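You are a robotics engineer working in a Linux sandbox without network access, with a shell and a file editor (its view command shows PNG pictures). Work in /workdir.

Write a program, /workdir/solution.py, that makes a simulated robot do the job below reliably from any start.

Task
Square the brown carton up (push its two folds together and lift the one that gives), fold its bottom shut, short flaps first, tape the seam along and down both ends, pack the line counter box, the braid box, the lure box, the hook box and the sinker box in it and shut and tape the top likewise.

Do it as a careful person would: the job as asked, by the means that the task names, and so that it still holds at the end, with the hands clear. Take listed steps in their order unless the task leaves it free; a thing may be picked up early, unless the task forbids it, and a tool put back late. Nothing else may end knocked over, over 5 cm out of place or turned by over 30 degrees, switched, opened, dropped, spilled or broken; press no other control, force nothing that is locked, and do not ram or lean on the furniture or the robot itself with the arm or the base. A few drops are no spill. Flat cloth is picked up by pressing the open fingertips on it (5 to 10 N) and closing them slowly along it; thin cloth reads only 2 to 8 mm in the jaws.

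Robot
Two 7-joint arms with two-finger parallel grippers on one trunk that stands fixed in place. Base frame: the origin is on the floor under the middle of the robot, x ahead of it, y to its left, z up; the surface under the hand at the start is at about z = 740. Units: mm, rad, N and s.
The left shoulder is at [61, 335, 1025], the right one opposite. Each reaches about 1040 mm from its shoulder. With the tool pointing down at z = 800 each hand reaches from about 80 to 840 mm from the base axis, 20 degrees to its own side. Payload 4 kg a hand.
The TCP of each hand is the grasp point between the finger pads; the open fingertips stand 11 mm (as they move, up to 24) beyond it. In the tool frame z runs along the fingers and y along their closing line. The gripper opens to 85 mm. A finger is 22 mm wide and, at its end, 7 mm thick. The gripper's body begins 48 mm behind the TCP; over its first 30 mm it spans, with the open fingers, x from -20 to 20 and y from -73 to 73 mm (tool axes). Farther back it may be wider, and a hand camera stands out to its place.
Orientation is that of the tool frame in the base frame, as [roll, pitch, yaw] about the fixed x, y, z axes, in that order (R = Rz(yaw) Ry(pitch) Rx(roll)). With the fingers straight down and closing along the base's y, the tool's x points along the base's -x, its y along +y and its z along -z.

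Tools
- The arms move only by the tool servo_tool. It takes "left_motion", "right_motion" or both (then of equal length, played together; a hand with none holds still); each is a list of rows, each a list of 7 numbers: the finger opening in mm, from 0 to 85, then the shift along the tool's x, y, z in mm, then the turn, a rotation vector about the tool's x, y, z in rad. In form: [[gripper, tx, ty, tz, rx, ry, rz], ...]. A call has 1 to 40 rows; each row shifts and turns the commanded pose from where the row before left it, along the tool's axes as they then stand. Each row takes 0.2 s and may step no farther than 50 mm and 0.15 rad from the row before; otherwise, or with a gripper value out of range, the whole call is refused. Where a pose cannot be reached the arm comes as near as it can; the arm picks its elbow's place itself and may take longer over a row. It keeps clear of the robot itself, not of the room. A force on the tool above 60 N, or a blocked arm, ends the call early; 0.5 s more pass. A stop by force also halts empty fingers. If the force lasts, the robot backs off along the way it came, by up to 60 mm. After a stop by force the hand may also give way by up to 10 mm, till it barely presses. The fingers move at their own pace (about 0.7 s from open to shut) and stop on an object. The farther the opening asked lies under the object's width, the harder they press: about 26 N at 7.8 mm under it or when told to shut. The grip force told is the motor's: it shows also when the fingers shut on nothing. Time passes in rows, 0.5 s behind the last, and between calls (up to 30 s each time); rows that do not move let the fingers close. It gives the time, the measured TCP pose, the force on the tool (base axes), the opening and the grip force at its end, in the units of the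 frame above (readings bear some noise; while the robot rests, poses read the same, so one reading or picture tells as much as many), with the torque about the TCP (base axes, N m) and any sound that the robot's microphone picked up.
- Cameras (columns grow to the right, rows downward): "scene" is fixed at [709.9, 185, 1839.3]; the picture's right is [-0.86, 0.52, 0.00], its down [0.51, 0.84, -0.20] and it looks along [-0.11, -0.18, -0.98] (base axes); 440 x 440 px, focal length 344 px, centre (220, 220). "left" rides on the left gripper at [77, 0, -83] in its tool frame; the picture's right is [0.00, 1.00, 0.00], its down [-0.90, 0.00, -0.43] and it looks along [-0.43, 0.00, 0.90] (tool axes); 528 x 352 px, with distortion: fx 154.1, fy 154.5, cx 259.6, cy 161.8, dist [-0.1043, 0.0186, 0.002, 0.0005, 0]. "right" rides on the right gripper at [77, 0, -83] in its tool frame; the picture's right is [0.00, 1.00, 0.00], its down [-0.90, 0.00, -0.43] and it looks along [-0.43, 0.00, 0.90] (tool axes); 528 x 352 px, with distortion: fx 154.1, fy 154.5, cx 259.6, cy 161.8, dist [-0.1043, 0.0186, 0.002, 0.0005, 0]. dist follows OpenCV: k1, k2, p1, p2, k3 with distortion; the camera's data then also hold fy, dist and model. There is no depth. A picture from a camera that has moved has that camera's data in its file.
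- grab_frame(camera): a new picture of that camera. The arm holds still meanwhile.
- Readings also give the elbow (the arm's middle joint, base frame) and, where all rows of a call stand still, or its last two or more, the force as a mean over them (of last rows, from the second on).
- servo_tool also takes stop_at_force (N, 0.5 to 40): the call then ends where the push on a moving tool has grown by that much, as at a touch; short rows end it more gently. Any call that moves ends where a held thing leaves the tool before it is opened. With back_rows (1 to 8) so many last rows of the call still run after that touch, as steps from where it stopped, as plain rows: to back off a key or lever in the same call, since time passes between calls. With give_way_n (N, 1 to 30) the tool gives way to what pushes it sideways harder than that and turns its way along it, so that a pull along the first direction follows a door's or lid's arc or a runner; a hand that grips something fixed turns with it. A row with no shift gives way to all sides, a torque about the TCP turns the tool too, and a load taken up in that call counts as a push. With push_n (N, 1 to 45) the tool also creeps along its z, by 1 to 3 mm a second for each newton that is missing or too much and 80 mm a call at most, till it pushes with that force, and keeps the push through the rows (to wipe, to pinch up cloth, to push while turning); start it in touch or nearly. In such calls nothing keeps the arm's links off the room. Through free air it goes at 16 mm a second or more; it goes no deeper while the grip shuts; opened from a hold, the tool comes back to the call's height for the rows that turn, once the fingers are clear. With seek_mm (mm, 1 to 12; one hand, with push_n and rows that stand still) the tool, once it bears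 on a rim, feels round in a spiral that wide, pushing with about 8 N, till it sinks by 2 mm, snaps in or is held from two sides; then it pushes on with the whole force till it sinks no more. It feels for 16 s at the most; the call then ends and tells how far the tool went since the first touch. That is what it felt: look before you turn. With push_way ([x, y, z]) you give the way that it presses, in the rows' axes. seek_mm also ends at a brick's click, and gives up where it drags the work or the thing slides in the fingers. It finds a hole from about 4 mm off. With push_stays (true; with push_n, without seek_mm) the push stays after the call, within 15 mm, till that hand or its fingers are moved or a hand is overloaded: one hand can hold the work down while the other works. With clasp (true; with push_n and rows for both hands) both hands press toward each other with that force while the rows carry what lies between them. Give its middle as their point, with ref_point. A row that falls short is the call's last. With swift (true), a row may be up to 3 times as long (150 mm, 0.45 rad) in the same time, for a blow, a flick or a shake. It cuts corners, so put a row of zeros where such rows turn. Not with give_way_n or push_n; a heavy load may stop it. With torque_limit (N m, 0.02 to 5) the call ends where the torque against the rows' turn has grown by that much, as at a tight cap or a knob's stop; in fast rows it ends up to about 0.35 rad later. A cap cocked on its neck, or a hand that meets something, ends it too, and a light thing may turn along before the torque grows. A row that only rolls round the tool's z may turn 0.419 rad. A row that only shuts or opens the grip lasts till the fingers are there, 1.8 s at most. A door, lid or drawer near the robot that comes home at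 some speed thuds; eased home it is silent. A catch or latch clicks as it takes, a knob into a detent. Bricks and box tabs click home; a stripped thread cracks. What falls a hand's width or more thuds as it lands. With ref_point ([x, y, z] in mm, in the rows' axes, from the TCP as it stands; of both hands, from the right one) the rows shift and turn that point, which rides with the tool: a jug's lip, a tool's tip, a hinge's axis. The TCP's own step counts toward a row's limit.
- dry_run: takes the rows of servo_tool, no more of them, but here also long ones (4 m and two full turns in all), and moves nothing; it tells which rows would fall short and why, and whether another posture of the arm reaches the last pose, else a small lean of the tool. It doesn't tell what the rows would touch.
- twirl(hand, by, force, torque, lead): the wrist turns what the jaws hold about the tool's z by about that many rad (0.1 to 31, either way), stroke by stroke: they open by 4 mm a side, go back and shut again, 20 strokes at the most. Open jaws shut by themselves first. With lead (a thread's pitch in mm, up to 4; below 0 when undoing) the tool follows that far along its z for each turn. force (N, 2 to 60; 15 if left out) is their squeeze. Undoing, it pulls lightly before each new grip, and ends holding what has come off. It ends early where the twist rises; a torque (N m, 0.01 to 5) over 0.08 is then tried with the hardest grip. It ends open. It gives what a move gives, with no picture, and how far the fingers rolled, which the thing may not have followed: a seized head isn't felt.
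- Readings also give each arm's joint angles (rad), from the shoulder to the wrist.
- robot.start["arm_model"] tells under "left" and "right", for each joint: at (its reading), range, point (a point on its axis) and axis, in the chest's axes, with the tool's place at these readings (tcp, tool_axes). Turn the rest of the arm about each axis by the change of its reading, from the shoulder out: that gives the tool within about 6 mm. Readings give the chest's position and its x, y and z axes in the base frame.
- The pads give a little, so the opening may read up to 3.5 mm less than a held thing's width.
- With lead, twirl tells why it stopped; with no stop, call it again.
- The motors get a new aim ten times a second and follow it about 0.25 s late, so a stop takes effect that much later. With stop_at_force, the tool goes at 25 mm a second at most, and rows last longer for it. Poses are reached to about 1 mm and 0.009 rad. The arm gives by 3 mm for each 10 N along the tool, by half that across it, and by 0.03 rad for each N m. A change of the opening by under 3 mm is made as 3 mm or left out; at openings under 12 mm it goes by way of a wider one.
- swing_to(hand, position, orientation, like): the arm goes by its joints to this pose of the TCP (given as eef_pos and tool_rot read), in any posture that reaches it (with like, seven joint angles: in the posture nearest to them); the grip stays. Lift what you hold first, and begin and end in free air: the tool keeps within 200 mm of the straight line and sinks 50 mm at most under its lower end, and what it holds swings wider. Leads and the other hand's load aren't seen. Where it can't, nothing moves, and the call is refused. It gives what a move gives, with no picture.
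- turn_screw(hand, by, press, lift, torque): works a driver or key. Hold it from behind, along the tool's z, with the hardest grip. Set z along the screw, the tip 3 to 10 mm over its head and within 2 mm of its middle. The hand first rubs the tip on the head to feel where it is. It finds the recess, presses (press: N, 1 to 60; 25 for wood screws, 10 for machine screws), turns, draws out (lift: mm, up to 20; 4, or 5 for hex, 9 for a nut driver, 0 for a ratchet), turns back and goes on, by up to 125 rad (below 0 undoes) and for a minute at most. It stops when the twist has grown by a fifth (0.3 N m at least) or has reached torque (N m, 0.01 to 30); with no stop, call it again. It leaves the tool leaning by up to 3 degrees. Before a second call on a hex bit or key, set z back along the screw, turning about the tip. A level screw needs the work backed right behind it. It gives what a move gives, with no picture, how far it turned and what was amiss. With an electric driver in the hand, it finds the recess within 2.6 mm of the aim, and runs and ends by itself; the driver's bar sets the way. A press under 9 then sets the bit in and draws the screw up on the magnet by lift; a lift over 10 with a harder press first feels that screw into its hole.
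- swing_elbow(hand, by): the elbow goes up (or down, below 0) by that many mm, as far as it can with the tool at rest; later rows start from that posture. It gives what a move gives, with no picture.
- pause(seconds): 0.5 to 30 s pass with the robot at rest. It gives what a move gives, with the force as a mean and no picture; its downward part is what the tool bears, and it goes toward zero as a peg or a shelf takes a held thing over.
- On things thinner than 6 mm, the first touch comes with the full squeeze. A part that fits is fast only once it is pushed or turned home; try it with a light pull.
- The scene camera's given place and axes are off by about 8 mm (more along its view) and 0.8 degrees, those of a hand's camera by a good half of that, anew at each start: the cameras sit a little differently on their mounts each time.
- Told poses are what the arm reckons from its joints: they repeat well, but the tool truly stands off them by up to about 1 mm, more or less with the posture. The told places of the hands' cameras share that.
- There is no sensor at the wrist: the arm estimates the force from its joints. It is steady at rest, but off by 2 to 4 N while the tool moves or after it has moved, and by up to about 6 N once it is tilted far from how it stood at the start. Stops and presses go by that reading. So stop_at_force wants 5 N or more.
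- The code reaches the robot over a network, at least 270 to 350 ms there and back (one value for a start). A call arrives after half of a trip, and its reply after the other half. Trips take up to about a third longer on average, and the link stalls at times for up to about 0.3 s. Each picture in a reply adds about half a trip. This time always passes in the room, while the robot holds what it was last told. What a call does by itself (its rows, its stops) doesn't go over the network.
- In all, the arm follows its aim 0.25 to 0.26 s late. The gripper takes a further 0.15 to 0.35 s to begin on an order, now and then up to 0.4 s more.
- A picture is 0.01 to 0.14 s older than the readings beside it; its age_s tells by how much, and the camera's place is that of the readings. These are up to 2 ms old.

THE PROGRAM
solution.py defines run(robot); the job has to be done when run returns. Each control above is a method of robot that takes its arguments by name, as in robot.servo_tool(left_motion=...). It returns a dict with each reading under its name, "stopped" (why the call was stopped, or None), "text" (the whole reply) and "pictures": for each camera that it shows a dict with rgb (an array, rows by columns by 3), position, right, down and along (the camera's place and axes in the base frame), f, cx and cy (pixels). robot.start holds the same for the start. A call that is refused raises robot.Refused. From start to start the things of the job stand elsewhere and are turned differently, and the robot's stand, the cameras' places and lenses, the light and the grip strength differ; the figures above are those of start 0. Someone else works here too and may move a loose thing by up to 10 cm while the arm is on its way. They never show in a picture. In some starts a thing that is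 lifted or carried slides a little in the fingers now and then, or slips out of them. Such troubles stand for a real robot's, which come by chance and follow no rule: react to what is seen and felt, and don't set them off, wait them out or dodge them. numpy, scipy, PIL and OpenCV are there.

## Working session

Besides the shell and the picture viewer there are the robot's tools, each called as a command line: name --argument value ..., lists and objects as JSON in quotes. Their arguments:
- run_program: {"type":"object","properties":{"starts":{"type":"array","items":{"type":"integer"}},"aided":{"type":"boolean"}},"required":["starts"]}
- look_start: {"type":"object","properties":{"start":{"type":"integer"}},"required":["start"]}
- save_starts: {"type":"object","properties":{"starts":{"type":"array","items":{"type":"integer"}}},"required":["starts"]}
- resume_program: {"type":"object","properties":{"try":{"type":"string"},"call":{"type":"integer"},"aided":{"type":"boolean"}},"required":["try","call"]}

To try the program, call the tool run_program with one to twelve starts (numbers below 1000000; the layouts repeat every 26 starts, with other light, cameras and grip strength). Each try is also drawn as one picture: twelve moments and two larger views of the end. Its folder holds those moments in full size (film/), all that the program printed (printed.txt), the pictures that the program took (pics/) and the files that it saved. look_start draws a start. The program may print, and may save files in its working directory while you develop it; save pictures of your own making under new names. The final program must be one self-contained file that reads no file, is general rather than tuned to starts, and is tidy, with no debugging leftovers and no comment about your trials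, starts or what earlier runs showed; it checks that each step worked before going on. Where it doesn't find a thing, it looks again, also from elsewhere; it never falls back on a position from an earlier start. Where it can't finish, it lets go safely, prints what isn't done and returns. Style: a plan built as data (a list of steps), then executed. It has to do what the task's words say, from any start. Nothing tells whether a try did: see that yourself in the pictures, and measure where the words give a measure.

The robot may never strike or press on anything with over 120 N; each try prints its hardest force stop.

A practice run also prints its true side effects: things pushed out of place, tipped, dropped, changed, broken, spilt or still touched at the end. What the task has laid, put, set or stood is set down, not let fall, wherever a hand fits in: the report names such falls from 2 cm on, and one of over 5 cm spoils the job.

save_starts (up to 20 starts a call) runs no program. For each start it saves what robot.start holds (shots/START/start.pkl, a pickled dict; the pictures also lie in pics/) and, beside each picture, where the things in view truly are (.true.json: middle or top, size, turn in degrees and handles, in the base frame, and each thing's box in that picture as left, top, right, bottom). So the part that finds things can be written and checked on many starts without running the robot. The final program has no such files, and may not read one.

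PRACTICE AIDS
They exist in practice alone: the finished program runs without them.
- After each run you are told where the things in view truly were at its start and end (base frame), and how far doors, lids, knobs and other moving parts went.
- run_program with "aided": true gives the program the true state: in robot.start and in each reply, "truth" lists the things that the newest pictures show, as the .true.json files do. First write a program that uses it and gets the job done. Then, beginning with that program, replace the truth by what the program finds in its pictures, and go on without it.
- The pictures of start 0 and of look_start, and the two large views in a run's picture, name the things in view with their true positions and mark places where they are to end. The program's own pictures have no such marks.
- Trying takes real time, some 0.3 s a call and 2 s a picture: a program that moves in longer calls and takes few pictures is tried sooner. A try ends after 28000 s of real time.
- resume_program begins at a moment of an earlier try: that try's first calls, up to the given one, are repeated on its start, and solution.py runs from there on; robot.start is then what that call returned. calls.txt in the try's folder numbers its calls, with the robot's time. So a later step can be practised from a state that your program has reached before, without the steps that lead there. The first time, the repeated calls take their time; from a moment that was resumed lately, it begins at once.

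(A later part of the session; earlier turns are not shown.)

```bash
cd /workdir && cat src/70_shut*
```

```text
# ---------------------------------------------------------------- folding the flaps
# Poses are in the standing carton's frame: x along the seam to the robot's left, y towards the robot.

def on_flap(out, folded, along_flap):
    """A place on the outer face of the flap on this side, and that face's normal."""
    hinge = 112 * out + 47 * Z if abs(out[0]) > 0.5 else 77 * out + 51 * Z
    normal = cos(folded) * out + sin(folded) * Z
    return hinge + along_flap * (cos(folded) * Z - sin(folded) * out) + 2 * normal, normal


def short_finger(hand, folded, off=0):
    out, lean = SIDE[hand] * X, np.interp(folded, (0, 90, 135), (40, 25, 15))
    place, normal = on_flap(out, folded, 60)
    return hand_on(place + off * normal, normal, frame(-sin(lean) * out - cos(lean) * Z, out))


def near_flap_finger(folded, off=0):
    """The right hand bears on the flap's edge at first: a level push would slide the light carton away."""
    R = turn(Y, -25) @ turn(X, -25) @ frame(-Z, -Y)
    if folded < 60:
        return hand_at(on_flap(Y, folded, Carton.FLAP)[0] - 55 * X, R, (0, 0, tip(0) + off))
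    place, normal = on_flap(Y, folded, 64)
    return hand_on(place + off * normal - 55 * X, normal, R)


def far_flap_finger(folded, off=0, lean=0):
    place, normal = on_flap(-Y, folded, 60)
    return hand_on(place + off * normal - 25 * X, normal, turn(X, -lean) @ frame(-sin(35) * X - cos(35) * Z, X))


def on_short_flaps(off, lean):
    """The open left hand by the far wall, with a fingertip on each short flap."""
    return hand_at(vec(0, -45, 30), turn(X, -lean) @ turn(Y, 6) @ frame(-Z, -Y), (0, 0, tip(85) + off))


def bar(x, z, y):
    """The shut right hand, nearly level, with its fingers across the seam."""
    return hand_at(vec(x, y, z), frame(-cos(14) * Y - sin(14) * Z, Z), (-11, 0, 24))


def closing_works():
    return [('left', [short_finger('left', 0, 20), short_finger('left', 60), on_short_flaps(112, 10),
                      raised(far_flap_finger(0, 15, 10), 30), gun_at(-160, 0, 88) @ GUN_GRASP, gun_at(160, 0, 50) @ GUN_GRASP]),
            ('right', [short_finger('right', 0, 20), short_finger('right', 120), near_flap_finger(0, 15),
                       near_flap_finger(90), bar(40, 120, -40), bar(-60, 75, 110)])]


def fold_short_flaps(job, overbent):
    """Bend both short flaps well past the level, so that they spring back to near it."""
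    arms, carton = job.arms, job.carton
    arms.opening.update(left=0, right=0)
    W = job.see_carton()
    for _ in range(2 * TRIES):
        first = {'left': carton.flaps[0], 'right': carton.flaps[2]}
        if min(first.values()) > 70:
            return

        def stroke(hand):
            return [W @ short_finger(hand, folded) for folded in np.linspace(first[hand], overbent, 12)]

        for hand in HANDS:
            arms.travel(hand, [W @ short_finger(hand, first[hand], 25)] + stroke(hand))
        before, W = W, job.see_carton()
        if max(apart(before, W)) > 12:
            continue
        arms.move(**{hand: stroke(hand) for hand in HANDS}, speed=40)
        arms.wait(20)
        arms.move(**{hand: [W @ short_finger(hand, folded, 3) for folded in (120, 100, 80)]
                     + [W @ raised(short_finger(hand, 70, 3), 85)] for hand in HANDS}, speed=60)
        carton.flaps[::2] = 78
        W = job.see_carton({7: (-8, 96), 9: (-8, 96)})
    raise Trouble('the short flaps do not stay down')


def fold_long_flaps(job):
    """Fold both long flaps and keep them shut for a while, so that they stay half shut.

    The short flaps stand up a little and would bar the first long one, so the left hand holds them down meanwhile.
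    """
    arms, carton = job.arms, job.carton
    W = job.see_carton()
    for _ in range(2 * TRIES):
        near, far = carton.flaps[1::2]
        if min(near, far) > 35:
            return
        lean = job.least_lean('left', lambda lean: [W @ on_short_flaps(112, lean)], (0, 4, 7, 10))
        hold = far < 20

        def near_stroke():
            return [W @ near_flap_finger(folded) for folded in np.linspace(near, 97, 12)]

        arms.opening.update(left=85, right=0)
        if hold:
            arms.travel('left', [W @ on_short_flaps(off, lean) for off in (112, 0)])
        arms.travel('right', [W @ near_flap_finger(near, 25)] + near_stroke())
        before, W = W, job.see_carton()
        if max(apart(before, W)) > 12:
            continue
        if hold:
            arms.move(left=[W @ on_short_flaps(off, lean) for off in (60, 0)], speed=50, rest=1)
        arms.move(right=near_stroke(), speed=30, rest=1)
        if hold:
            arms.move(left=W @ on_short_flaps(112, lean))
        carton.flaps[:3] = 90
        W = job.see_carton({8: (-8, 92)})
        if carton.flaps[1] < 70:
            arms.move(right=raised(arms.aim['right'], 100))
            W = job.see_carton({8: (-8, 92)})
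            continue
        lean = job.least_lean('left', lambda lean: [W @ raised(far_flap_finger(0, 15, lean), 30)], (0, 5, 10, 15))
        stroke = [W @ far_flap_finger(far, 12, lean)] + [W @ far_flap_finger(a, 0, lean) for a in np.linspace(far, 93, 9)]
        arms.opening['left'] = 0
        arms.travel('left', [raised(stroke[0], 40)] + stroke)
        arms.move(left=stroke, speed=30)
        arms.wait(45)
        arms.move(left=[W @ far_flap_finger(a, 3, lean) for a in (80, 65, 50, 38)] + [W @ raised(far_flap_finger(38, 3, lean), 50)],
                  right=[W @ near_flap_finger(a, 5) for a in (80, 65, 50, 38)] + [W @ near_flap_finger(38, 50)], speed=50)
        carton.flaps[:] = 87, 50, 87, 50
        W = job.see_carton({8: (-8, 92), 10: (-8, 92)})
    raise Trouble('the long flaps do not fold')


# ---------------------------------------------------------------- the tape gun

GUN_GRASP = pose((-95, -30, 5), frame(vec(sin(52), 0, -cos(52)), Z))
HANDLE_END = vec(-178, -30, 6)


def end_pinch(G, askew=0):
    """The left hand round the very end of the gun's handle, coming from behind it."""
    return G @ pose(HANDLE_END, turn(Z, askew) @ frame(vec(cos(25), 0, -sin(25)), Z))


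def shove_gun(job, plan):
    """Slide the gun on the table by the end of its handle.

    From the gun's pose, plan gives how far to swivel it about its roll and how far then to pull it.
    """
    arms, G = job.arms, job.gun.place()
    arms.opening['left'] = 60
    for _ in range(TRIES):
        swivel, pull = plan(G)
        turned = G @ upright(0, 0, 0, swivel)
        goal = turned @ pose((-pull, 0, 0))
        arc = [end_pinch(G @ upright(0, 0, 0, a), swivel - a) for a in np.linspace(0, swivel, 5)]
        arms.travel('left', [arc[0] @ pose((0, 0, -80))] + arc + [end_pinch(goal), end_pinch(goal) @ pose((0, 0, -60))])
        before, G = G, job.see(job.gun, ['left'])
        if max(apart(before, G)) < 6:
            break
    arms.move(left=arc[0], speed=60)
    arms.opening['left'] = 42
    arms.move(left=arc, speed=25)
    arms.grip(left=0)
    if arms.width('left') > 15:
        arms.go(left=end_pinch(goal), speed=40, rest=1)
        job.gun.put(goal)
    arms.grip(left=60)
    arms.move(left=arms.aim['left'] @ pose((0, 0, -60)))
    job.see(job.gun, ['left'])


def draw_gun_near(job):
    """Swivel and pull the gun no farther than it takes for the left hand to reach round its handle."""
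    chain = job.arms.chain['left']

    def plan(G):
        turned = (yaw_of(G) - yaw_of(job.gun_home) + 180) % 360 - 180
        least = next((a for a in range(0, 30, 2) if chain.spare_reach(end_pinch(G, a)) > 5), 30)
        ways = [(a, pull) for a in range(least, int(max(least, 21 - turned)) + 1) for pull in range(0, 200, 5)]
        return max(ways, key=lambda way: 9 * min(10, chain.spare_reach(
            G @ upright(0, 0, 0, way[0]) @ pose((-way[1], 0, 0)) @ GUN_GRASP)) - way[0] - way[1])

    for _ in range(TRIES):
        if chain.spare_reach(job.gun.place() @ GUN_GRASP) > 3:
            return
        shove_gun(job, plan)
    if chain.spare_reach(job.gun.place() @ GUN_GRASP) < 0:
        raise Trouble('the tape gun is out of reach')


def push_gun_home(job):
    def plan(G):
        return 0, -apply(inverse(G), job.gun_home[:3, 3])[0]

    for _ in range(TRIES):
        if abs(plan(job.gun.place())[1]) < 22:
            return
        shove_gun(job, plan)
    raise Trouble('the tape gun is not back in its place')


def gun_at(x, z, pitch):
    """The gun with its roller's axle at (x, z) over the seam and its handle raised by this angle."""
    nose, back = -cos(pitch) * X - sin(pitch) * Z, cos(pitch) * Z - sin(pitch) * X
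    return pose((x, 0, z), np.column_stack([nose, back, Y])) @ pose(-Gun.ROLLER)


def see_held(job, hand, spread, cameras):
    """Measure how the thing in a hand has slid; gives the hand's pose in its frame, or None if it is gone."""
    arms, thing = job.arms, job.held[hand]
    if arms.width(hand) < 15:
        return None
    thing.hold(arms.pose(hand) @ job.grasp[hand])
    usual, thing.spread = thing.spread, vec(*spread)
    views = job.take(*cameras)
    refine([thing], views, job.things(), (9, 6, 4, 3, 2, 1.5))
    thing.spread = usual
    if agreement(thing, views, job.things())[0] > 0.35:
        job.grasp[hand] = inverse(arms.pose(hand)) @ thing.place()
    return inverse(job.grasp[hand])


def fetch_gun(job, then):
    """Take the gun by its handle and bring it to the first of some poses."""
    arms, gun = job.arms, job.gun
    for _ in range(2 * TRIES):
        draw_gun_near(job)
        G = gun.place()
        grasp = G @ GUN_GRASP
        arms.opening['left'] = 60
        arms.travel('left', [grasp @ pose((0, 0, -110)), grasp, raised(grasp @ pose((0, 0, -30)), 150)])
        if max(apart(job.see(gun, ['left']), G)) > 15 or arms.chain['left'].spare_reach(gun.place() @ GUN_GRASP) < 0:
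            continue
        job.gun_rest = gun.place()
        grasp = job.gun_rest @ GUN_GRASP
        arms.move(left=grasp @ pose((0, 0, -55)))
        arms.move(left=grasp, speed=60, rest=1)
        arms.grip(left=0)
        if 19 < arms.width('left') < 26:
            job.pick('left', gun)
            arms.move(left=[raised(grasp, 25), raised(grasp @ pose((0, 0, -30)), 150)], speed=80)
            arms.travel('left', [M @ GUN_GRASP for M in then])
            return
        arms.grip(left=60)
        arms.move(left=grasp @ pose((0, 0, -110)))
    raise Trouble('the tape gun cannot be taken')


def lay_gun_down(job):
    arms = job.arms
    rest = job.gun_rest @ inverse(job.grasp['left'])
    arms.travel('left', [raised(rest @ pose((0, 0, -30)), 150), raised(rest, 25), rest])
    arms.move(left=raised(rest, 25), speed=100)
    arms.go(left=raised(rest, -1), speed=25, rest=1, guard=12)
    job.gun.put(job.gun_rest)
    job.let_go('left', 60)
    arms.move(left=arms.aim['left'] @ pose((0, 0, -110)))
    job.see(job.gun, ['left'])


# Where the roller's axle is aimed (x, z) and the handle's pitch.  The aim lies a little inside the carton,
# and the springs of arm and grip turn that into the roller's pressure.
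UP_THE_NEAR_END = [(-135, -5, 88), (-115, -5, 88), (-115, 48, 88), (-118, 62, 88), (-113, 70, 88), (-99, 69, 88),
                   (-88, 61, 88), (-70, 60, 88)]
ALONG_THE_SEAM = [(0, 60, 65), (80, 60, 40)]
DOWN_THE_FAR_END = [(110, 60, 35), (119, 59, 33), (123, 54, 31), (121, 45, 30), (113, 42, 30), (113, 0, 30)]
CUTTING = [(115, 0, pitch) for pitch in (40, 47, 52, 56, 60)]
AWAY = [(140, 0, 56), (170, 40, 56)]


def hold_flaps(job, W):
    """Press the long flaps down with the right hand."""
    arms = job.arms
    way = [W @ bar(40, z, y) for z, y in ((125, -40), (75, -34), (55, -16), (45, -12))]
    arms.opening['right'] = 0
    arms.travel('right', way + [W @ bar(40, 75, 110), W @ bar(-60, 75, 110), W @ bar(-60, 45, -2)])
    arms.move(right=way, speed=40, rest=1)
    job.carton.flaps[:] = 89


def run_tape(job):
    """Lay one strip up the near end, along the seam and down the far end, and cut it."""
    arms = job.arms
    hold_flaps(job, job.see_carton(hands=['left']))
    W = job.see_carton()
    track = [(-165, 30, 88)] + UP_THE_NEAR_END + ALONG_THE_SEAM + DOWN_THE_FAR_END + CUTTING + AWAY
    for _ in range(TRIES):
        fetch_gun(job, [W @ gun_at(*station) for station in track])
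        grasp = see_held(job, 'left', (6, 1, 3, 1, 2, 4), ('left', 'scene'))
        if grasp is None:
            job.let_go('left', 60)
            job.gun.put(job.gun_rest)
            job.see(job.gun, ['left'])
        elif max(apart(grasp, GUN_GRASP)) > 12:
            lay_gun_down(job)
        else:
            break
    else:
        raise Trouble('the tape gun does not stay in the hand')

    def roll(stations, speed=30):
        arms.move(left=[W @ gun_at(*station) @ grasp for station in stations], speed=speed, rest=1)

    roll(UP_THE_NEAR_END)
    arms.move(right=[raised(arms.aim['right'], 25), W @ bar(40, 75, 110)])
    roll(ALONG_THE_SEAM, 45)
    arms.move(right=[W @ bar(-60, 75, 110), W @ bar(-60, 70, -2)])
    arms.move(right=W @ bar(-60, 44, -2), speed=20, rest=1)
    W = job.see_carton()
    roll(DOWN_THE_FAR_END)
    arms.heard = ''
    for station in CUTTING:
        roll([station])
        if 'snap' in arms.heard:
            break
    roll(AWAY, 60)
    arms.move(right=[W @ bar(-60, 75, -2), W @ bar(-60, 130, 100)])
    lay_gun_down(job)


def tape_shows(view, W, strip, beside):
    """How much the colour along a strip on the carton differs from that on both sides of it."""
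    colours = [np.log(np.median(sample(view.rgb, view.pixels(apply(W, strip + k * beside))), axis=0) + 10)
               for k in (0, -1, 1)]
    return min(np.linalg.norm(colours[0] - other) for other in colours[1:])


def taped(job):
    """Whether tape is seen down both ends and along the seam."""
    W = job.carton.middle()
    for hand in HANDS:
        eye = W @ camera_at(vec(SIDE[hand] * 300, 30, 190), vec(SIDE[hand] * 100, 0, 20))
        job.arms.travel(hand, [eye])
    W, marks = job.see_carton(), []
    for hand, view in zip(HANDS, job.take(*HANDS)):
        down = np.array([(SIDE[hand] * 114, y, z) for y in range(-12, 13, 4) for z in range(12, 26, 3)])
        top = np.array([(SIDE[hand] * x, y, 54) for y in (-15, -10, 10, 15) for x in range(10, 80, 8)])
        marks += [tape_shows(view, W, strip, 48 * Y) for strip in (down, top)]
    return min(marks) > 0.1


def tape_seam(job):
    for _ in range(TRIES):
        run_tape(job)
        if taped(job):
            return
    raise Trouble('the tape does not show all along')


# ---------------------------------------------------------------- turning the carton over

def clasp(hand, rolled, off, lifted):
    """The open hand with its fingertips at an end wall, while the carton is rolled about its seam."""
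    end, pitch = SIDE[hand] * X, 30 - rolled * 65 / 180
    return raised(pose(rotation=turn(X, rolled)) @ hand_on((114 + off) * end, end, frame(-cos(pitch) * end - sin(pitch) * Z, -Z), 85), lifted)


def turn_over(job):
    """Clasp the carton by its ends, roll it half a turn and set it down on its taped bottom."""
    arms, carton = job.arms, job.carton
    packing = [('left', [raised(hand_at(vec(x, -20, 0), turn(X, -16) @ DOWN, (0, 0, 0)), 170) for x in (0, 48)]),
               ('right', [raised(hand_at(vec(-48, -20, 0), turn(Y, -8) @ turn(X, -16) @ DOWN, (0, 0, 0)), 170)])]
    goal = job.best_spot(ON_BOTTOM + 1, packing + closing_works(), 60)
    arms.opening.update(left=85, right=85)
    W = carton.middle()
    for _ in range(TRIES):
        W = upright(*W[:3, 3], yaw_of(W))
        high = raised(goal, W[2, 3] - goal[2, 3])
        ways = {hand: [between(W, high, a / 180) @ clasp(hand, a, -4, 85) for a in range(0, 181, 15)]
                + [goal @ clasp(hand, 180, -4, 20)] for hand in HANDS}
        for hand in HANDS:
            arms.travel(hand, [W @ clasp(hand, 0, 50, 20), W @ clasp(hand, 0, 0, 0)] + ways[hand])
        before, W = W, job.see_carton()
        if max(apart(before, W)) < 8:
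            break
    arms.move(**{hand: W @ clasp(hand, 0, 8, 0) for hand in HANDS}, speed=80)
    arms.move(**{hand: W @ clasp(hand, 0, -4, 0) for hand in HANDS}, speed=15, rest=1)
    arms.move(**{hand: W @ clasp(hand, 0, -4, 40) for hand in HANDS}, speed=60)
    arms.move(**ways, speed=80, spin=28)
    arms.move(**{hand: goal @ clasp(hand, 180, -4, 0) for hand in HANDS}, speed=25, rest=2)
    arms.move(**{hand: [goal @ clasp(hand, 180, 15, 0), goal @ clasp(hand, 180, 50, 70)] for hand in HANDS}, speed=80)
    carton.put(raised(goal, -1))
    carton.state[6:] = [180 - carton.angle] + [0] * 4 + [90] * 4
    job.see_carton(hands=HANDS)
```

```bash
cd /workdir && cat src/80_pack* src/90_plan* dev/shim.py mk.sh res.py lg.sh fake.py all.sh
```

```text
# ---------------------------------------------------------------- packing

def packing_ways(job, box, x, y, base, tilt):
    """Ways to take a box and set it in the carton, the best first: hand, grasp and the box's pose in the carton.

    The hand is nearly as wide as the carton, so it tilts to bring the box near a long wall.
    """
    W, width = job.carton.middle(), box.size[1]
    inside = job.carton.blocks() + [part for other in job.packed for part in other.blocks()]
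    around = job.things(box) + job.room()
    slot = W @ pose((x, y, base - 41 + width / 2 * abs(sin(tilt))), turn(X, tilt)) @ pose((0, 0, box.size[2] / 2))
    narrow, wide = hand_points(width + 7), hand_points(width + 16)
    ways = []
    for lean, facing, off in itertools.product(range(-30, 31, 10), (1, -1), (0, -12 * np.sign(x))):
        grasp = pose((off, 0, max(box.size[2] / 2 + 3, 34 - box.size[2] / 2)), frame(vec(sin(lean), 0, -cos(lean)), facing * X))
        room, shift = max((distances(apply(slot @ grasp, narrow) + k * W[:3, 1], inside).min() - abs(k) / 10, k)
                          for k in range(-8, 9, 2))
        goal = pose(shift * W[:3, 1]) @ slot
        for turned, hand in itertools.product((0, 180), HANDS):
            taken = box.place() @ upright(0, 0, 0, turned) @ grasp
            free = distances(apply(taken, wide), around).min()
            reach = job.arms.chain[hand].spare_reach(taken, raised(taken, 90), raised(goal @ grasp, OVER_THE_FLAPS - base))
            mark = 3 * min(room, 5) + 2 * min(free, 8) + min(reach, 30) / 3 - abs(lean) / 10 - abs(off) / 6
            ways.append((mark - 100 * (min(room + 2, free, reach) < 0), hand, turned, grasp, goal))
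    return [way[1:] for way in sorted(ways, key=lambda way: -way[0])]


OVER_THE_FLAPS = 182


def sweep(job, hand, box):
    """Push a box that was just let go against the far wall with the shut fingers, to make room for the next row."""
    arms, W = job.arms, job.carton.middle()
    held = inverse(W) @ arms.aim[hand]
    straight = frame(held[:3, 2] * (1, 0, 1), held[:3, 0] * (1, 0, 1))
    x = apply(held, (0, 0, 24))[0]

    def finger(y, z, tilt):
        return W @ hand_at(vec(x, y, z), turn(X, -tilt) @ straight, (0, 0, 24))

    arms.move(**{hand: raised(arms.aim[hand], 40)}, speed=60)
    arms.grip(**{hand: 0})
    arms.move(**{hand: finger(9, 8, 0)}, speed=60)
    if arms.go(**{hand: finger(9, -26, 0)}, speed=25, guard=8):
        arms.go(**{hand: finger(-15, -26, 9)}, speed=20, rest=1, guard=8)
        box.put(W @ pose((apply(inverse(W), box.place()[:3, 3])[0], -48, box.size[2] / 2 - 44)))
    arms.move(**{hand: [finger(-11, -20, 9), finger(-26, 140, 16)]}, speed=100)


def take_box(job, box, slot):
    """Take a box off the table; gives the hand, the grasp and where the box is to go, or None."""
    arms = job.arms
    for hand, turned, grasp, goal in packing_ways(job, box, *slot)[:8]:
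        taken = box.place() @ upright(0, 0, 0, turned) @ grasp
        path = [raised(taken, 90), taken, raised(taken, 90)]
        if arms.chain[hand].postures(path + [raised(goal @ grasp, OVER_THE_FLAPS - slot[2]), goal @ grasp], arms.joints(hand)):
            break
    job.park(HANDS[1 - HANDS.index(hand)])
    arms.opening[hand] = box.size[1] + 16
    arms.travel(hand, path + [raised(goal @ grasp, OVER_THE_FLAPS - slot[2]), goal @ grasp])
    before = box.place()
    if max(apart(job.see(box, [hand]), before)) > 10:
        return None
    taken = box.place() @ upright(0, 0, 0, turned) @ grasp
    arms.move(**{hand: raised(taken, 35)}, speed=100)
    if arms.go(**{hand: taken}, speed=25, rest=1, guard=12):
        arms.grip(**{hand: box.size[1] - 4})
        if abs(arms.width(hand) - box.size[1] + 0.5) < 2:
            box.put(box.place() @ upright(0, 0, 0, turned))
            job.pick(hand, box)
            arms.move(**{hand: raised(taken, 90)}, speed=100)
            return hand, goal
        arms.grip(**{hand: box.size[1] + 16})
    arms.move(**{hand: raised(taken, 90)})
    job.see(box, [hand])
    return None


def pack(job, name, slot, swept):
    arms, box = job.arms, job.boxes[name]
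    for _ in range(2 * TRIES):
        job.see_carton()
        job.see(box, HANDS)
        taken = take_box(job, box, slot)
        if taken is None:
            continue
        hand, goal = taken
        planned = goal @ inverse(job.grasp[hand])
        arms.travel(hand, [raised(planned, OVER_THE_FLAPS - slot[2]), planned])
        before = job.carton.middle()
        job.see_carton()
        goal = job.carton.middle() @ inverse(before) @ goal
        see_held(job, hand, (6, 0, 4, 0, 0, 6), [hand])
        planned = pose(goal[:3, 3] - apply(planned, job.grasp[hand][:3, 3])) @ planned
        arms.move(**{hand: raised(planned, OVER_THE_FLAPS - slot[2])})
        arms.move(**{hand: raised(planned, 55)}, speed=80)
        arms.go(**{hand: planned}, speed=25, rest=1, guard=10)
        job.let_go(hand, box.size[1] + 7)
        box.put(upright(*goal[:2, 3], ON_BOTTOM - 44 + slot[2] + box.size[2] / 2, yaw_of(goal)))
        job.packed.append(box)
        if swept:
            sweep(job, hand, box)
        else:
            arms.move(**{hand: raised(arms.aim[hand], 170 - slot[2])}, speed=100)
        return
    raise Trouble('the %s cannot be taken' % name)


def clear_hands(job):
    job.arms.grip(left=85, right=85)
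    for hand in HANDS:
        job.park(hand)


# ---------------------------------------------------------------- the plan

# A box's slot: x and y in the carton, the height of what it stands on, and the hand's tilt.
PLAN = [
    ('look round', look_round),
    ('slide the flat carton to a free place', slide_flat),
    ('bring the tape gun within reach', draw_gun_near),
    ('square the carton up', square_up),
    ('stand the carton bottom up', stand_up),
    ('fold the short flaps of the bottom', fold_short_flaps, 135),
    ('fold the long flaps of the bottom', fold_long_flaps),
    ('tape the bottom', tape_seam),
    ('turn the carton over', turn_over),
    ('pack the line counter box', pack, 'line counter box', (-48, -29, 0, -16), True),
    ('pack the braid box', pack, 'braid box', (48, -29, 0, -16), True),
    ('pack the lure box', pack, 'lure box', (-42, 27, 0, 14), False),
    ('pack the hook box', pack, 'hook box', (60, 27, 0, 14), False),
    ('pack the sinker box', pack, 'sinker box', (-12, 22, 28, 12), False),
    ('fold the short flaps of the top', fold_short_flaps, 128),
    ('fold the long flaps of the top', fold_long_flaps),
    ('tape the top', tape_seam),
    ('push the tape gun back to its place', push_gun_home),
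    ('take the hands away', clear_hands),
]


def give_up(job):
    """Set down what is held and draw the hands back."""


def run(robot):
    job = Job(robot)
    for number, (_, step, *details) in enumerate(PLAN):
        try:
            step(job, *details)
        except (Trouble, robot.Refused) as trouble:
            print('Stopped: %s.  Not done: %s.' % (trouble, '; '.join(entry[0] for entry in PLAN[number:])))
            give_up(job)
            return
    print('The carton is packed and taped.')

# ================= dev shim
import pickle, base64, time, traceback
np.set_printoptions(precision=1, suppress=True, linewidth=200, sign=' ')
FIRST, LAST, STATE, OVERRIDE = 0, 99, None, True
class Dev: log=None; truth={}; calls=0; pics=0; looks=[]; step=-1; states={}; t=0; worst={}
def LOG(*a): print(*a, file=Dev.log, flush=True)
def I(v): return ' '.join('%.0f' % x for x in np.ravel(v))
class Proxy:
    def __init__(s, r):
        s._r=r; s.Refused=r.Refused; s.start=dict(r.start)
        if 'left_eef_pos' not in s.start: s.start=dict(r.pause(seconds=0.5)); Dev.calls+=1
        for k in START0: s.start.setdefault(k, START0[k])
    def __getattr__(s, n):
        f=getattr(s._r, n)
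        def g(**k):
            Dev.calls+=1
            try: r=f(**k)
            except s.Refused as e:
                Dev.calls-=1; LOG(Dev.calls, n, 'REFUSED', str(e)[:60], I(k.get('position',[])), I(10*np.array(k.get('like',[]))),'from',I(10*Dev.job.arms.joints(k.get('hand','left')))); raise
            if n=='grab_frame':
                r['pictures'][k['camera']]['number']=Dev.pics; Dev.pics+=1
                Dev.truth.update({t['name'].replace('brown carton ',''): t for t in r.get('truth', [])})
            elif n=='dry_run':
                if 'would fall short: row' in r['text']: LOG(Dev.calls,'dry', re.search(r'would fall short: (.{0,70})', r['text']).group(1))
            else:
                Dev.t=r['time_s']; hs=[h for h in HANDS if h+'_motion' in k or k.get('hand')==h] or HANDS
                fr=traceback.extract_stack(); who=[x for x in fr if x.name not in ('g','go','move','grip','travel','glide','swing','wait','stand_by','roll','squeeze')][-1]
                x=[l for l in r['text'].split('\n') if 'heard' in l or 'out of reach' in l]
                LOG(Dev.calls, '%.0fs'%r['time_s'], n[:5], who.name, *['%s %s F %s g%.1f'%(h[0].upper(), I(r[h+'_eef_pos']), I(r[h+'_force']), r[h+'_grip_width']) for h in hs], ('STOP '+r['stopped'][:90]) if r['stopped'] else '', *[l[:110] for l in x])
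            return r
        return g
def model_points(al):
    a = np.radians(al); w = vec(-np.cos(a), 0, np.sin(a)); o = vec(np.sin(a), 0, np.cos(a)); P = {}
    for nm, c, h in (('front', vec(110, 0, -2), 51), ('back', vec(110, 0, 2) + 150 * w, 51), ('right', 75 * w - 2 * o, 47), ('left', vec(220, 0, 0) + 75 * w + 2 * o, 47)):
        P[nm + ' bottom flap'] = c + h * Y; P[nm + ' top flap'] = c - h * Y
    P['right wall'] = vec(0, 0, 0); P['back wall'] = 150 * w; P['left wall'] = 150 * w + 220 * X
    return P, w
def true_carton(c):
    t=Dev.truth; al=[t[k]['now'] if k!='back wall' else 180-t[k]['now'] for k in t if k.endswith('wall')]
    al=al[0] if al else getattr(Dev,'al',90); Dev.al=al
    P,w=model_points(al); ks=[k for k in P if k in t]
    if len(ks)<3: return None
    A,B=np.array([P[k] for k in ks]),np.array([t[k]['pivot'] for k in ks])
    u,sv,vt=np.linalg.svd((B-B.mean(0)).T@(A-A.mean(0))); R=u@np.diag([1,1,np.linalg.det(u@vt)])@vt
    if sv[1]<500: return None
    F=pose(B.mean(0)-R@A.mean(0),R); s=c.state.copy()
    if c.lying:
        M=F@pose((35,0,0)); s[[0,1,3,6]]=M[0,3],M[1,3],yaw_of(M),al
        return s, np.degrees(np.arccos(min(1,R[2,2])))
    K=F@pose(P['left wall']/2); x=K[:3,0]*np.sign(K[:3,0]@c.place()[:3,0]); W=upright(*K[:3,3],np.degrees(np.arctan2(x[1],x[0])))
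    d=W[:3,:3].T@R@w; d*=np.sign(d[1]); s[:7]=*W[:3,3],yaw_of(W),0,0,np.degrees(np.arctan2(d[1],d[0]))
    for k in ks:
        if k.endswith('flap'):
            p=apply(inverse(W),t[k]['pivot']); side=(0 if p[0]>0 else 2) if abs(p[0])>90 else (1 if p[1]>0 else 3)
            s[(7 if p[2]>0 else 11)+side]=t[k]['now']
    return s, np.degrees(np.arccos(min(1,abs(R[2,1]))))
def snapshot(job): return pickle.dumps({k:(v.__dict__ if isinstance(v,Thing) else {n:b.__dict__ for n,b in v.items()} if k=='boxes' else [b.name for b in v] if k=='packed' else {h:b.name for h,b in v.items()} if k=='held' else v) for k,v in job.__dict__.items() if k not in ('robot','arms')})
def restore(job, data):
    d=pickle.loads(data); job.carton.__dict__.update(d.pop('carton')); job.gun.__dict__.update(d.pop('gun'))
    for n,b in d.pop('boxes').items(): job.boxes[n].__dict__.update({k:v for k,v in b.items() if k!='paint'})
    all_={t.name:t for t in (job.carton,job.gun,*job.boxes.values())}
    job.packed=[all_[n] for n in d.pop('packed')]; job.held={h:all_[n] for h,n in d.pop('held').items()}; job.__dict__.update(d)
_take,_sc,_sight,_held=Job.take,Job.sight_carton,Job.sight,see_held
def take(job,*cameras):
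    Dev.truth={}; n=Dev.pics; V=_take(job,*cameras); arms=job.arms.body('left')+job.arms.body('right')
    for i,v in enumerate(V): v.meta=(v.camera,n+i,arms)
    Dev.looks.append(dict(kind='take',step=Dev.step,views=[v.meta for v in V],job=snapshot(job),truth=dict(Dev.truth))); Dev.last=V
    return V
def sight_carton(job,views,unknown):
    c=job.carton; rec=Dev.looks[-1]; rec.update(kind='carton',unknown=unknown); t0=time.process_time(); ok=_sc(job,views,unknown); t=true_carton(c)
    msg='  SEE carton #%d %s %.0fs a%.2f  %s | %s'%(len(Dev.looks)-1,'' if ok else 'FAIL',time.process_time()-t0,agreement(c,views)[0],I(c.state[[0,1,3]]),I(c.state[6:11]))
    if t:
        rec['true']=t[0]; e=c.state-t[0]; e[:2]=e[:2]@turn(Z,c.state[3])[:2,:2]; big=max(np.abs(e[:2]).max()/5,abs(e[3])/2.5,abs(e[6])/5,np.abs(e[7:11]).max()/9)
        msg+=' err %s | %s tilt %.0f %s'%(e[[0,1,3]],I(e[6:11]),t[1],'BAD' if big>1 else '')
        if OVERRIDE and (big>1 or not ok): c.state[:]=t[0]; ok=True; print('bad carton look',len(Dev.looks)-1,'step',Dev.step)
    LOG(msg); return ok
def thing_error(b):
    t=Dev.truth.get(b.name)
    if not t or not isinstance(b,Box): return None
    M=b.place(); return np.r_[(M[:3,3]-t['centre'])@M[:3,:3],(yaw_of(M)-t['yaw']+90)%180-90,t.get('tilt',0)]
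def sight(job,thing,views):
    Dev.looks[-1].update(kind='thing',name=thing.name); t0=time.process_time(); ok=_sight(job,thing,views); e=thing_error(thing)
    LOG('  SEE %s #%d %s %.0fs a%s %s'%(thing.name,len(Dev.looks)-1,'' if ok else 'FAIL',time.process_time()-t0,I(100*np.array(agreement(thing,views,job.things(thing,*job.packed)))),thing.state[[0,1,3]]),'' if e is None else 'err %s'%e)
    if OVERRIDE and e is not None and (not ok or np.abs(e[[0,1,3]]).max()>5):
        t=Dev.truth[thing.name]; thing.put(upright(*t['centre'],t['yaw'])); ok=True; print('bad box look',len(Dev.looks)-1)
    return ok
def see_held(job,hand,*a):
    g=job.grasp[hand].copy(); r=_held(job,hand,*a); th=job.held[hand]; Dev.looks[-1].update(kind='held',hand=hand,args=a); t=Dev.truth.get(th.name)
    LOG('  SEE held #%d'%(len(Dev.looks)-1),th.name,'gone' if r is None else (th.state[:6],I(100*np.array(agreement(th,Dev.last)))),t and ('true centre in fit',apply(inverse(th.place()),t['centre']),'in nominal',apply(inverse(job.arms.pose(hand)@g),t['centre'])) )
    return r
Job.take,Job.sight_carton,Job.sight=take,sight_carton,sight
def after_step(job):
    if Dev.step==0:
        Dev.truth={k:v for l in Dev.looks for k,v in l['truth'].items()}; t=true_carton(job.carton)
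        LOG('  mounts',*[np.round(m,1) for m in job.mounts.values()]); LOG('  gun',job.gun.state[[0,1,3]])
        if t: LOG('  flat err',(job.carton.state-t[0])[[0,1,3]],*[(b.name[:2],None if thing_error(b) is None else thing_error(b)[[0,1,3]]) for b in job.boxes.values()])
    if job.packed and Dev.truth:
        LOG('  inside',*['%s %s y%.0f t%s;'%(b.name[:2],I(apply(inverse(job.carton.middle()),t['centre'])),(t['yaw']-job.carton.state[3]+90)%180-90,t.get('tilt')) for b in job.packed for t in [Dev.truth.get(b.name)] if t])
def extra(job): pass
def run(robot):
    Dev.log=open('log.txt','w'); job=Job(Proxy(robot)); Dev.job=job
    if STATE:
        st=pickle.loads(base64.b64decode(STATE)); restore(job,st['job']); job.arms.opening=st['opening']; job.arms.aim=st['aim']; job.arms.load=st['load']; Dev.calls+=st['calls']
        job.arms.chain={h:Chain(st['model'],h) for h in HANDS}; model=st['model']
    else: model={k:job.robot.start[k] for k in START0}
    try:
        for Dev.step,(name,step,*details) in list(enumerate(PLAN))[FIRST:LAST+1]:
            LOG('==== %d %s'%(Dev.step,name)); step(job,*details); after_step(job)
            Dev.states[Dev.step+1]=dict(job=snapshot(job),opening=dict(job.arms.opening),aim=dict(job.arms.aim),load=dict(job.arms.load),calls=Dev.calls,model=model)
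        extra(job); print('done',Dev.step)
    except Exception as e:
        print('FAILED step',Dev.step,repr(e)[:200]); LOG(traceback.format_exc())
    pickle.dump(dict(looks=Dev.looks,states=Dev.states),open('dev.pkl','wb'))
#!/bin/bash
# mk.sh: final; mk.sh dev [exp.py]: with the shim
cd /workdir
if [ "$1" = dev ]; then shift
{ cat src/*.py; python3 - <<'P'
import pickle
d=pickle.load(open('/workdir/shots/0/start.pkl','rb'))
print('\nSTART0 =',{k:d[k] for k in ('arm_model','chest position','chest axes')})
P
cat dev/shim.py "$@"; } > solution.py
else cat src/*.py > solution.py; fi
cat src/*.py > lib.py
python3 -m py_compile solution.py
# res.py run_folder first [last] [exp]: builds a resume program, prints the call to resume from
import sys,pickle,base64,subprocess
st=pickle.load(open(f'runs/{sys.argv[1]}/dev.pkl','rb'))['states'][int(sys.argv[2])]
open('/tmp/res.py','w').write(f"FIRST,LAST={sys.argv[2]},{sys.argv[3] if len(sys.argv)>3 else 99}\nSTATE={base64.b64encode(pickle.dumps(st))!r}\n")
subprocess.run(['./mk.sh','dev','/tmp/res.py']+sys.argv[4:]); print('resume at call',st['calls'])
# lg.sh run from_step [to_step]: the log without the noise
awk -v a=$2 -v b=${3:-99} '/^====/{s=$2} s>=a&&s<=b' runs/$1/log.txt | grep -v ' swing \| servo see_carton\| servo park\| servo look_round\|^  File\|^    ' | sed 's/ servo / /; s/ g0.0 / /g; s/; the commanded.*//; s/fold_short_flaps\|fold_long_flaps/fold/' | cut -c1-${W:-170}
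import sys,time,pickle,traceback
import lib, tools
from lib import *
np.set_printoptions(precision=0,suppress=True,linewidth=200)
L=pickle.load(open('layouts.pkl','rb'))
class Refused(Exception): pass
class Fake:
    Refused=Refused
    def __init__(s,n):
        s.start=tools.start(n); s.ch={h:Chain(s.start,h) for h in HANDS}; s.q={h:np.array(s.start[h+'_joint angles']) for h in HANDS}; s.g=dict.fromkeys(HANDS,85.); s.notes={}; s.n=0; s.sw=0
        s.M={h:s.ch[h].forward(s.q[h])[0] for h in HANDS}; s.job=None
    def reply(s,text=''):
        r=dict(stopped=None,text=text)
        for h in HANDS:
            M=s.M[h]; g=s.g[h]
            if g==0 and h=='left' and (s.job.held.get(h) is s.job.gun or (M[2,3]<790 and np.linalg.norm(M[:3,3]-s.job.gun.place()[:3,3])<200 and M[2,2]>-0.7)): g=22.4
            if g in (48,34,40) : g+=3.2
            r.update({h+'_eef_pos':M[:3,3].copy(),h+'_tool_rot':Rotation.from_matrix(M[:3,:3]).as_euler('xyz'),h+'_joint angles':s.q[h],h+'_force':[0,0,0],h+'_grip_width':g})
        return r
    def low(s,key,v):
        who=[x for x in traceback.extract_stack() if x.filename.endswith('lib.py') and x.name not in ('go','move','grip','travel','glide','swing','wait','roll','squeeze')][-1]
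        k=(s.step,who.name,key); s.notes[k]=min(v,s.notes.get(k,999))
    def check(s,h):
        j=s.job
        if j.leaflet is None: return
        M,P,_=s.ch[h].forward(s.q[h]); hp=apply(s.M[h],hand_points(s.g[h])); arm=np.vstack([np.linspace(P[2],P[3],4),np.linspace(P[3],P[5],7)])
        busy=[t for t in j.boxes.values() if np.linalg.norm(t.place()[:3,3]-M[:3,3])<60 and s.step>8]+([j.gun] if np.linalg.norm(j.gun.place()[:3,3]-M[:3,3])<230 and M[2,2]>-0.7 else [])
        B=j.things(j.carton,*busy,*j.packed)+j.obstacles()[2:3]
        v=distances(hp,B).min()
        if v<2: s.low(h[0]+' hand-thing',v)
        if hp[:,2].min()<741: s.low(h[0]+' table',hp[:,2].min()-740)
        v=min(distances(arm,j.obstacles()).min()-48,distances(hp[-80:],j.things() if not j.carton.lying and not 8<=s.step<=8 else B).min()+5)
        if v<2: s.low(h[0]+' arm-thing',v)
        o=HANDS[1-HANDS.index(h)]; Po=s.ch[o].forward(s.q[o])[1]; Mo=s.M[o]
        OB=[rod(Po[1],Po[3],48),rod(Po[3],Po[5],42),block(Mo,(-38,38),(-38,38),(-345,-80)),block(Mo,(-56,99),(-22,22),(-116,-80)),block(Mo,(-18,18),(-65,65),(-85,-20))]
        pts=np.vstack([hp,apply(s.M[h],outline(j.arms.load[h],4))])
        v=min(distances(pts,OB).min(),distances(arm,OB).min()-45)
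        if v<10: s.low('arm-arm',v)
    def play(s,k,real):
        s.n+=1; q=dict(s.q); M=dict(s.M); n=len(next(v for a,v in k.items() if a.endswith('_motion')))
        for i in range(n):
            for h in HANDS:
                if h+'_motion' in k:
                    r=k[h+'_motion'][i]; N=M[h]@pose(r[1:4],from_rotvec(r[4:]))
                    if real: assert np.linalg.norm(r[1:4])<=50.01 and np.linalg.norm(r[4:])<=0.1501
                    t=s.ch[h].follow([M[h],N],q[h])
                    if t is None:
                        if real: s.low(h[0]+' REACH',s.ch[h].spare_reach(N))
                        return 'would fall short: row out of reach'
                    q[h],M[h]=t[-1],N
                    if real:
                        s.q[h],s.M[h],s.g[h]=q[h],N,r[0]
                        if i%3==0 or i==n-1: s.check(h)
        return 'heard: snap'
    def servo_tool(s,**k): return s.reply(s.play(k,True))
    def dry_run(s,**k): return dict(text=s.play(k,False))
    def pause(s,seconds): return s.reply()
    def swing_to(s,hand,position,orientation,like):
        ch=s.ch[hand]; P=np.array([ch.forward(q)[0][:3,3] for q in np.linspace(s.q[hand],like,15)]); a,b=P[0],P[-1]; t=np.clip((P-a)@(b-a)/((b-a)@(b-a)+1e-6),0,1)
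        if np.linalg.norm(P-a-t[:,None]*(b-a),axis=1).max()>200 or P[:,2].min()<min(a[2],b[2])-50: raise Refused('x')
        s.sw+=1; s.q[hand]=np.array(like); s.M[hand]=pose(position,Rotation.from_euler('xyz',orientation).as_matrix()); return s.reply()
def sight_carton(job,views,unknown):
    return True
Job.take=lambda job,*c:[0,0]; Job.sight_carton=sight_carton; Job.sight=lambda *a:True
lib.see_held=lambda job,hand,*a: inverse(job.grasp[hand])
lib.tape_shows=lambda *a:1
for n in map(int,sys.argv[1:]):
    t0=time.time(); f=Fake(n); job=f.job=Job(f); l=L[n]; f.step=0; info=[]
    job.stand_by(vec(600,60,780))
    job.carton.put(upright(*l['o'],744,l['yaw'])@pose((185,0,0))); job.gun.put(upright(*l['hub'][:2],769,l['hub'][2])); job.gun_home=job.gun.place()
    for k,b in job.boxes.items():
        c,y,_=l['boxes'].get(k,((300,0),0,0)); b.put(upright(*c,b.state[2],y))
    job.edge=upright(*l['edge'][0],740,l['edge'][1]); job.leaflet=upright(*l['leaf'][0],740,l['leaf'][1]+180)
    job.leaflet=job.leaflet@pose((apply(inverse(job.leaflet),job.gun.place()[:3,3])[0]+130,0,0))
    try:
        for f.step,(name,step,*d) in list(enumerate(PLAN))[1:]:
            c0=job.carton.state[[0,1,3]].copy(); g0=job.gun.state[[0,1,3]].copy(); step(job,*d)
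            if f.step==1: info.append('slide %s r%.0f'%(job.carton.state[[0,1,3]]-c0,room_to_square(job,flat_frame(job.carton),outline(job.things(job.carton),9))))
            if f.step==2: info.append('gun %s'%((job.gun.state[[0,1,3]]-g0+180)%360-180))
            if f.step in (4,8): info.append('%s'%job.carton.state[[0,1,3]])
    except Trouble as e: info.append('TROUBLE %d %s in %s'%(f.step,e,[x.name+':%d'%x.lineno for x in traceback.extract_tb(e.__traceback__)][1:-1]))
    print(n,*(info if len(sys.argv)<5 else [x for x in info if 'TROUBLE' in x]),'sw',f.sw,'%.0fs'%(time.time()-t0),*['%d %s %s %.0f;'%(*k,v) for k,v in f.notes.items()],flush=True)
export OMP_NUM_THREADS=1; cat src/*.py > lib.py
(python fake.py 0 1 2 3 4 5 6 7 8 9 10 11 12 > /tmp/a.txt &  python fake.py 13 14 15 16 17 18 19 20 21 22 23 24 25 > /tmp/b.txt; wait); cat /tmp/a.txt /tmp/b.txt | cut -c1-220
```

```bash
cd /workdir && grep -h STOP runs/03[2-7]*/log.txt | cut -c1-220; grep -h 'stand_up' runs/032*/log.txt | cut -c1-140 | tail -8; awk '/==== 9/,0' runs/035*/log.txt | grep -v swing | cut -c1-150 | head -50; nproc; ls -la --time-style=full-iso runs | tail -8
```

```text
53 115s servo overbend R 507 52 899 F -2 -1 1 g54.3 STOP stopped in row 8 (right hand): the held thing left the tool; the commanded pose is now the
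121 306s servo fold_long_flaps L 700 194 981 F 4 2 7 g0.0 STOP stopped in row 31 (left hand): the arm was blocked; the commanded pose is now the measured
244 582s servo sweep R 582 93 805 F -2 -0 1 g0.0 STOP stopped in row 6 (right hand): the force on the tool changed by as much as was asked; the 
263 614s servo take_box L 499 -78 870 F 0 -0 2 g47.9 STOP stopped in row 5 (left hand): the held thing left the tool; the commanded pose is now the 
65 176s swing stand_up L 755 605 1227 F 2 1 3 g50.4 
66 181s swing stand_up L 554 338 1112 F 1 -2 3 g50.4 
67 183s swing stand_up L 460 275 896 F 0 -2 3 g50.4 
72 188s servo stand_up L 486 179 896 F 1 -2 3 g50.4 
73 190s servo stand_up L 487 179 896 F 1 -2 3 g3.6 
74 197s servo stand_up L 667 140 988 F 0 -1 1 g3.6 
75 199s servo stand_up L 668 140 972 F 1 -0 1 g3.6 
77 203s servo stand_up L 668 170 1024 F 0 -2 1 g40.0 
==== 9 pack the line counter box
  SEE carton #10  0s a0.54  590 141 90 | 90 1 2 -2 -1 err [ 1.4  0.6  0.2] | -0 1 0 -2 -2 tilt 0 
  SEE line counter box #11  0s a71 41 [ 513.6 -251.2   64.4] err [ 0.1 -0.6  0.   0.4  0. ]
222 546s servo park L 388 514 1018 F 1 -2 4 g84.8 
224 548s servo take_box R 514 -252 874 F 0 -2 -2 g68.3 
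  SEE line counter box #12  0s a78 66 [ 513.  -252.9   64.3] err [-1.7 -0.9  0.   0.3  0. ]
227 551s servo take_box R 513 -253 819 F 1 -1 1 g68.3 
228 554s servo take_box R 513 -253 784 F 0 -1 1 g68.3 
229 556s servo take_box R 513 -253 784 F 1 -0 1 g51.2 
230 558s servo take_box R 512 -253 874 F -1 1 -4 g51.2 
232 562s servo pack R 608 94 984 F 2 -3 -0 g51.2 
  SEE carton #13  0s a0.49  590 140 91 | 90 1 2 -0 0 err [-0.3  0.7  0.7] | 0 1 1 -0 -1 tilt 0 
  SEE held #14 line counter box (array([-0.4,  0. ,  0.4,  0. ,  0. ,  0.5]), '62 62') ('true centre in fit', array([ 2.4,  0.3, -0.1]), 'in nominal',
237 566s servo pack R 608 93 984 F 0 -2 0 g51.2 
238 568s servo pack R 608 93 856 F 0 1 -0 g51.2 
239 572s servo pack R 608 92 801 F -2 0 -1 g51.2 
240 574s servo let_go R 608 93 802 F -3 0 0 g58.8 
241 576s servo sweep R 609 93 842 F 0 -2 -0 g58.8 
242 578s servo sweep R 609 93 842 F 0 -3 -0 g0.0 
243 580s servo sweep R 582 93 826 F 1 -1 -0 g0.0 
244 582s servo sweep R 582 93 805 F -2 -0 1 g0.0 STOP stopped in row 6 (right hand): the force on the tool changed by as much as was asked; the 
245 584s servo sweep R 612 93 955 F 0 0 -2 g0.0 
  inside li -45 -22 169 y0 t16;
==== 10 pack the braid box
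  SEE carton #15  1s a0.49  602 138 91 | 91 -0 3 2 2 err [-1.8  0.2 -0.1] | 1 -0 2 2 1 tilt 0 
  SEE braid box #16  0s a70 51 [497.8 -80.7 139.9] err [-1.1  0.1  0.   1.9  0. ]
253 593s servo park R 390 -336 1018 F 2 -2 -3 g0.0 
  SEE braid box #17  0s a79 47 [498.7 -78.1 138.5] err [ 0.1 -2.6  0.   0.5  0. ]
260 608s servo take_box L 499 -78 815 F -0 1 2 g68.0 
261 610s servo take_box L 498 -78 779 F 1 0 2 g68.0 
262 612s servo take_box L 498 -78 780 F 1 0 2 g51.2 
263 614s servo take_box L 499 -78 870 F 0 -0 2 g47.9 STOP stopped in row 5 (left hand): the held thing left the tool; the commanded pose is now the 
Traceback (most recent call last):
  File "solution.py", line 1840, in run
    LOG('==== %d %s'%(Dev.step,name)); step(job,*details); after_step(job)
                                       ~~~~^^^^^^^^^^^^^^
  File "solution.py", line 1659, in pack
    taken = take_box(job, box, slot)
  File "solution.py", line 1646, in take_box
    arms.move(**{hand: raised(taken, 90)}, speed=100)
    ~~~~~~~~~^^^^^^^^^^^^^^^^^^^^^^^^^^^^^^^^^^^^^^^^
  File "solution.py", line 336, in move
    raise Trouble('a move ended early (%s)' % (self.told['stopped'] or 'out of reach'))
<run_path>.Trouble: a move ended early (stopped in row 5 (left hand): the held thing left the tool; the commanded pose is now the measured one)

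2
drwxr-xr-x  4 agent agent 4096 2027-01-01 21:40:52.857837699 +0000 030_start4
drwxr-xr-x  4 agent agent 4096 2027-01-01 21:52:05.613866074 +0000 031_start4
drwxr-xr-x  4 agent agent 4096 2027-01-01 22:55:52.270027476 +0000 032_start4
drwxr-xr-x  4 agent agent 4096 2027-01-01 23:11:38.930067405 +0000 033_start4
drwxr-xr-x  4 agent agent 4096 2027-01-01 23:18:18.034084238 +0000 034_start4
drwxr-xr-x  4 agent agent 4096 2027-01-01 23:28:01.530108849 +0000 035_start4
drwxr-xr-x  4 agent agent 4096 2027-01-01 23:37:03.490131708 +0000 036_start4
drwxr-xr-x  4 agent agent 4096 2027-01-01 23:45:25.490152882 +0000 037_start4
```

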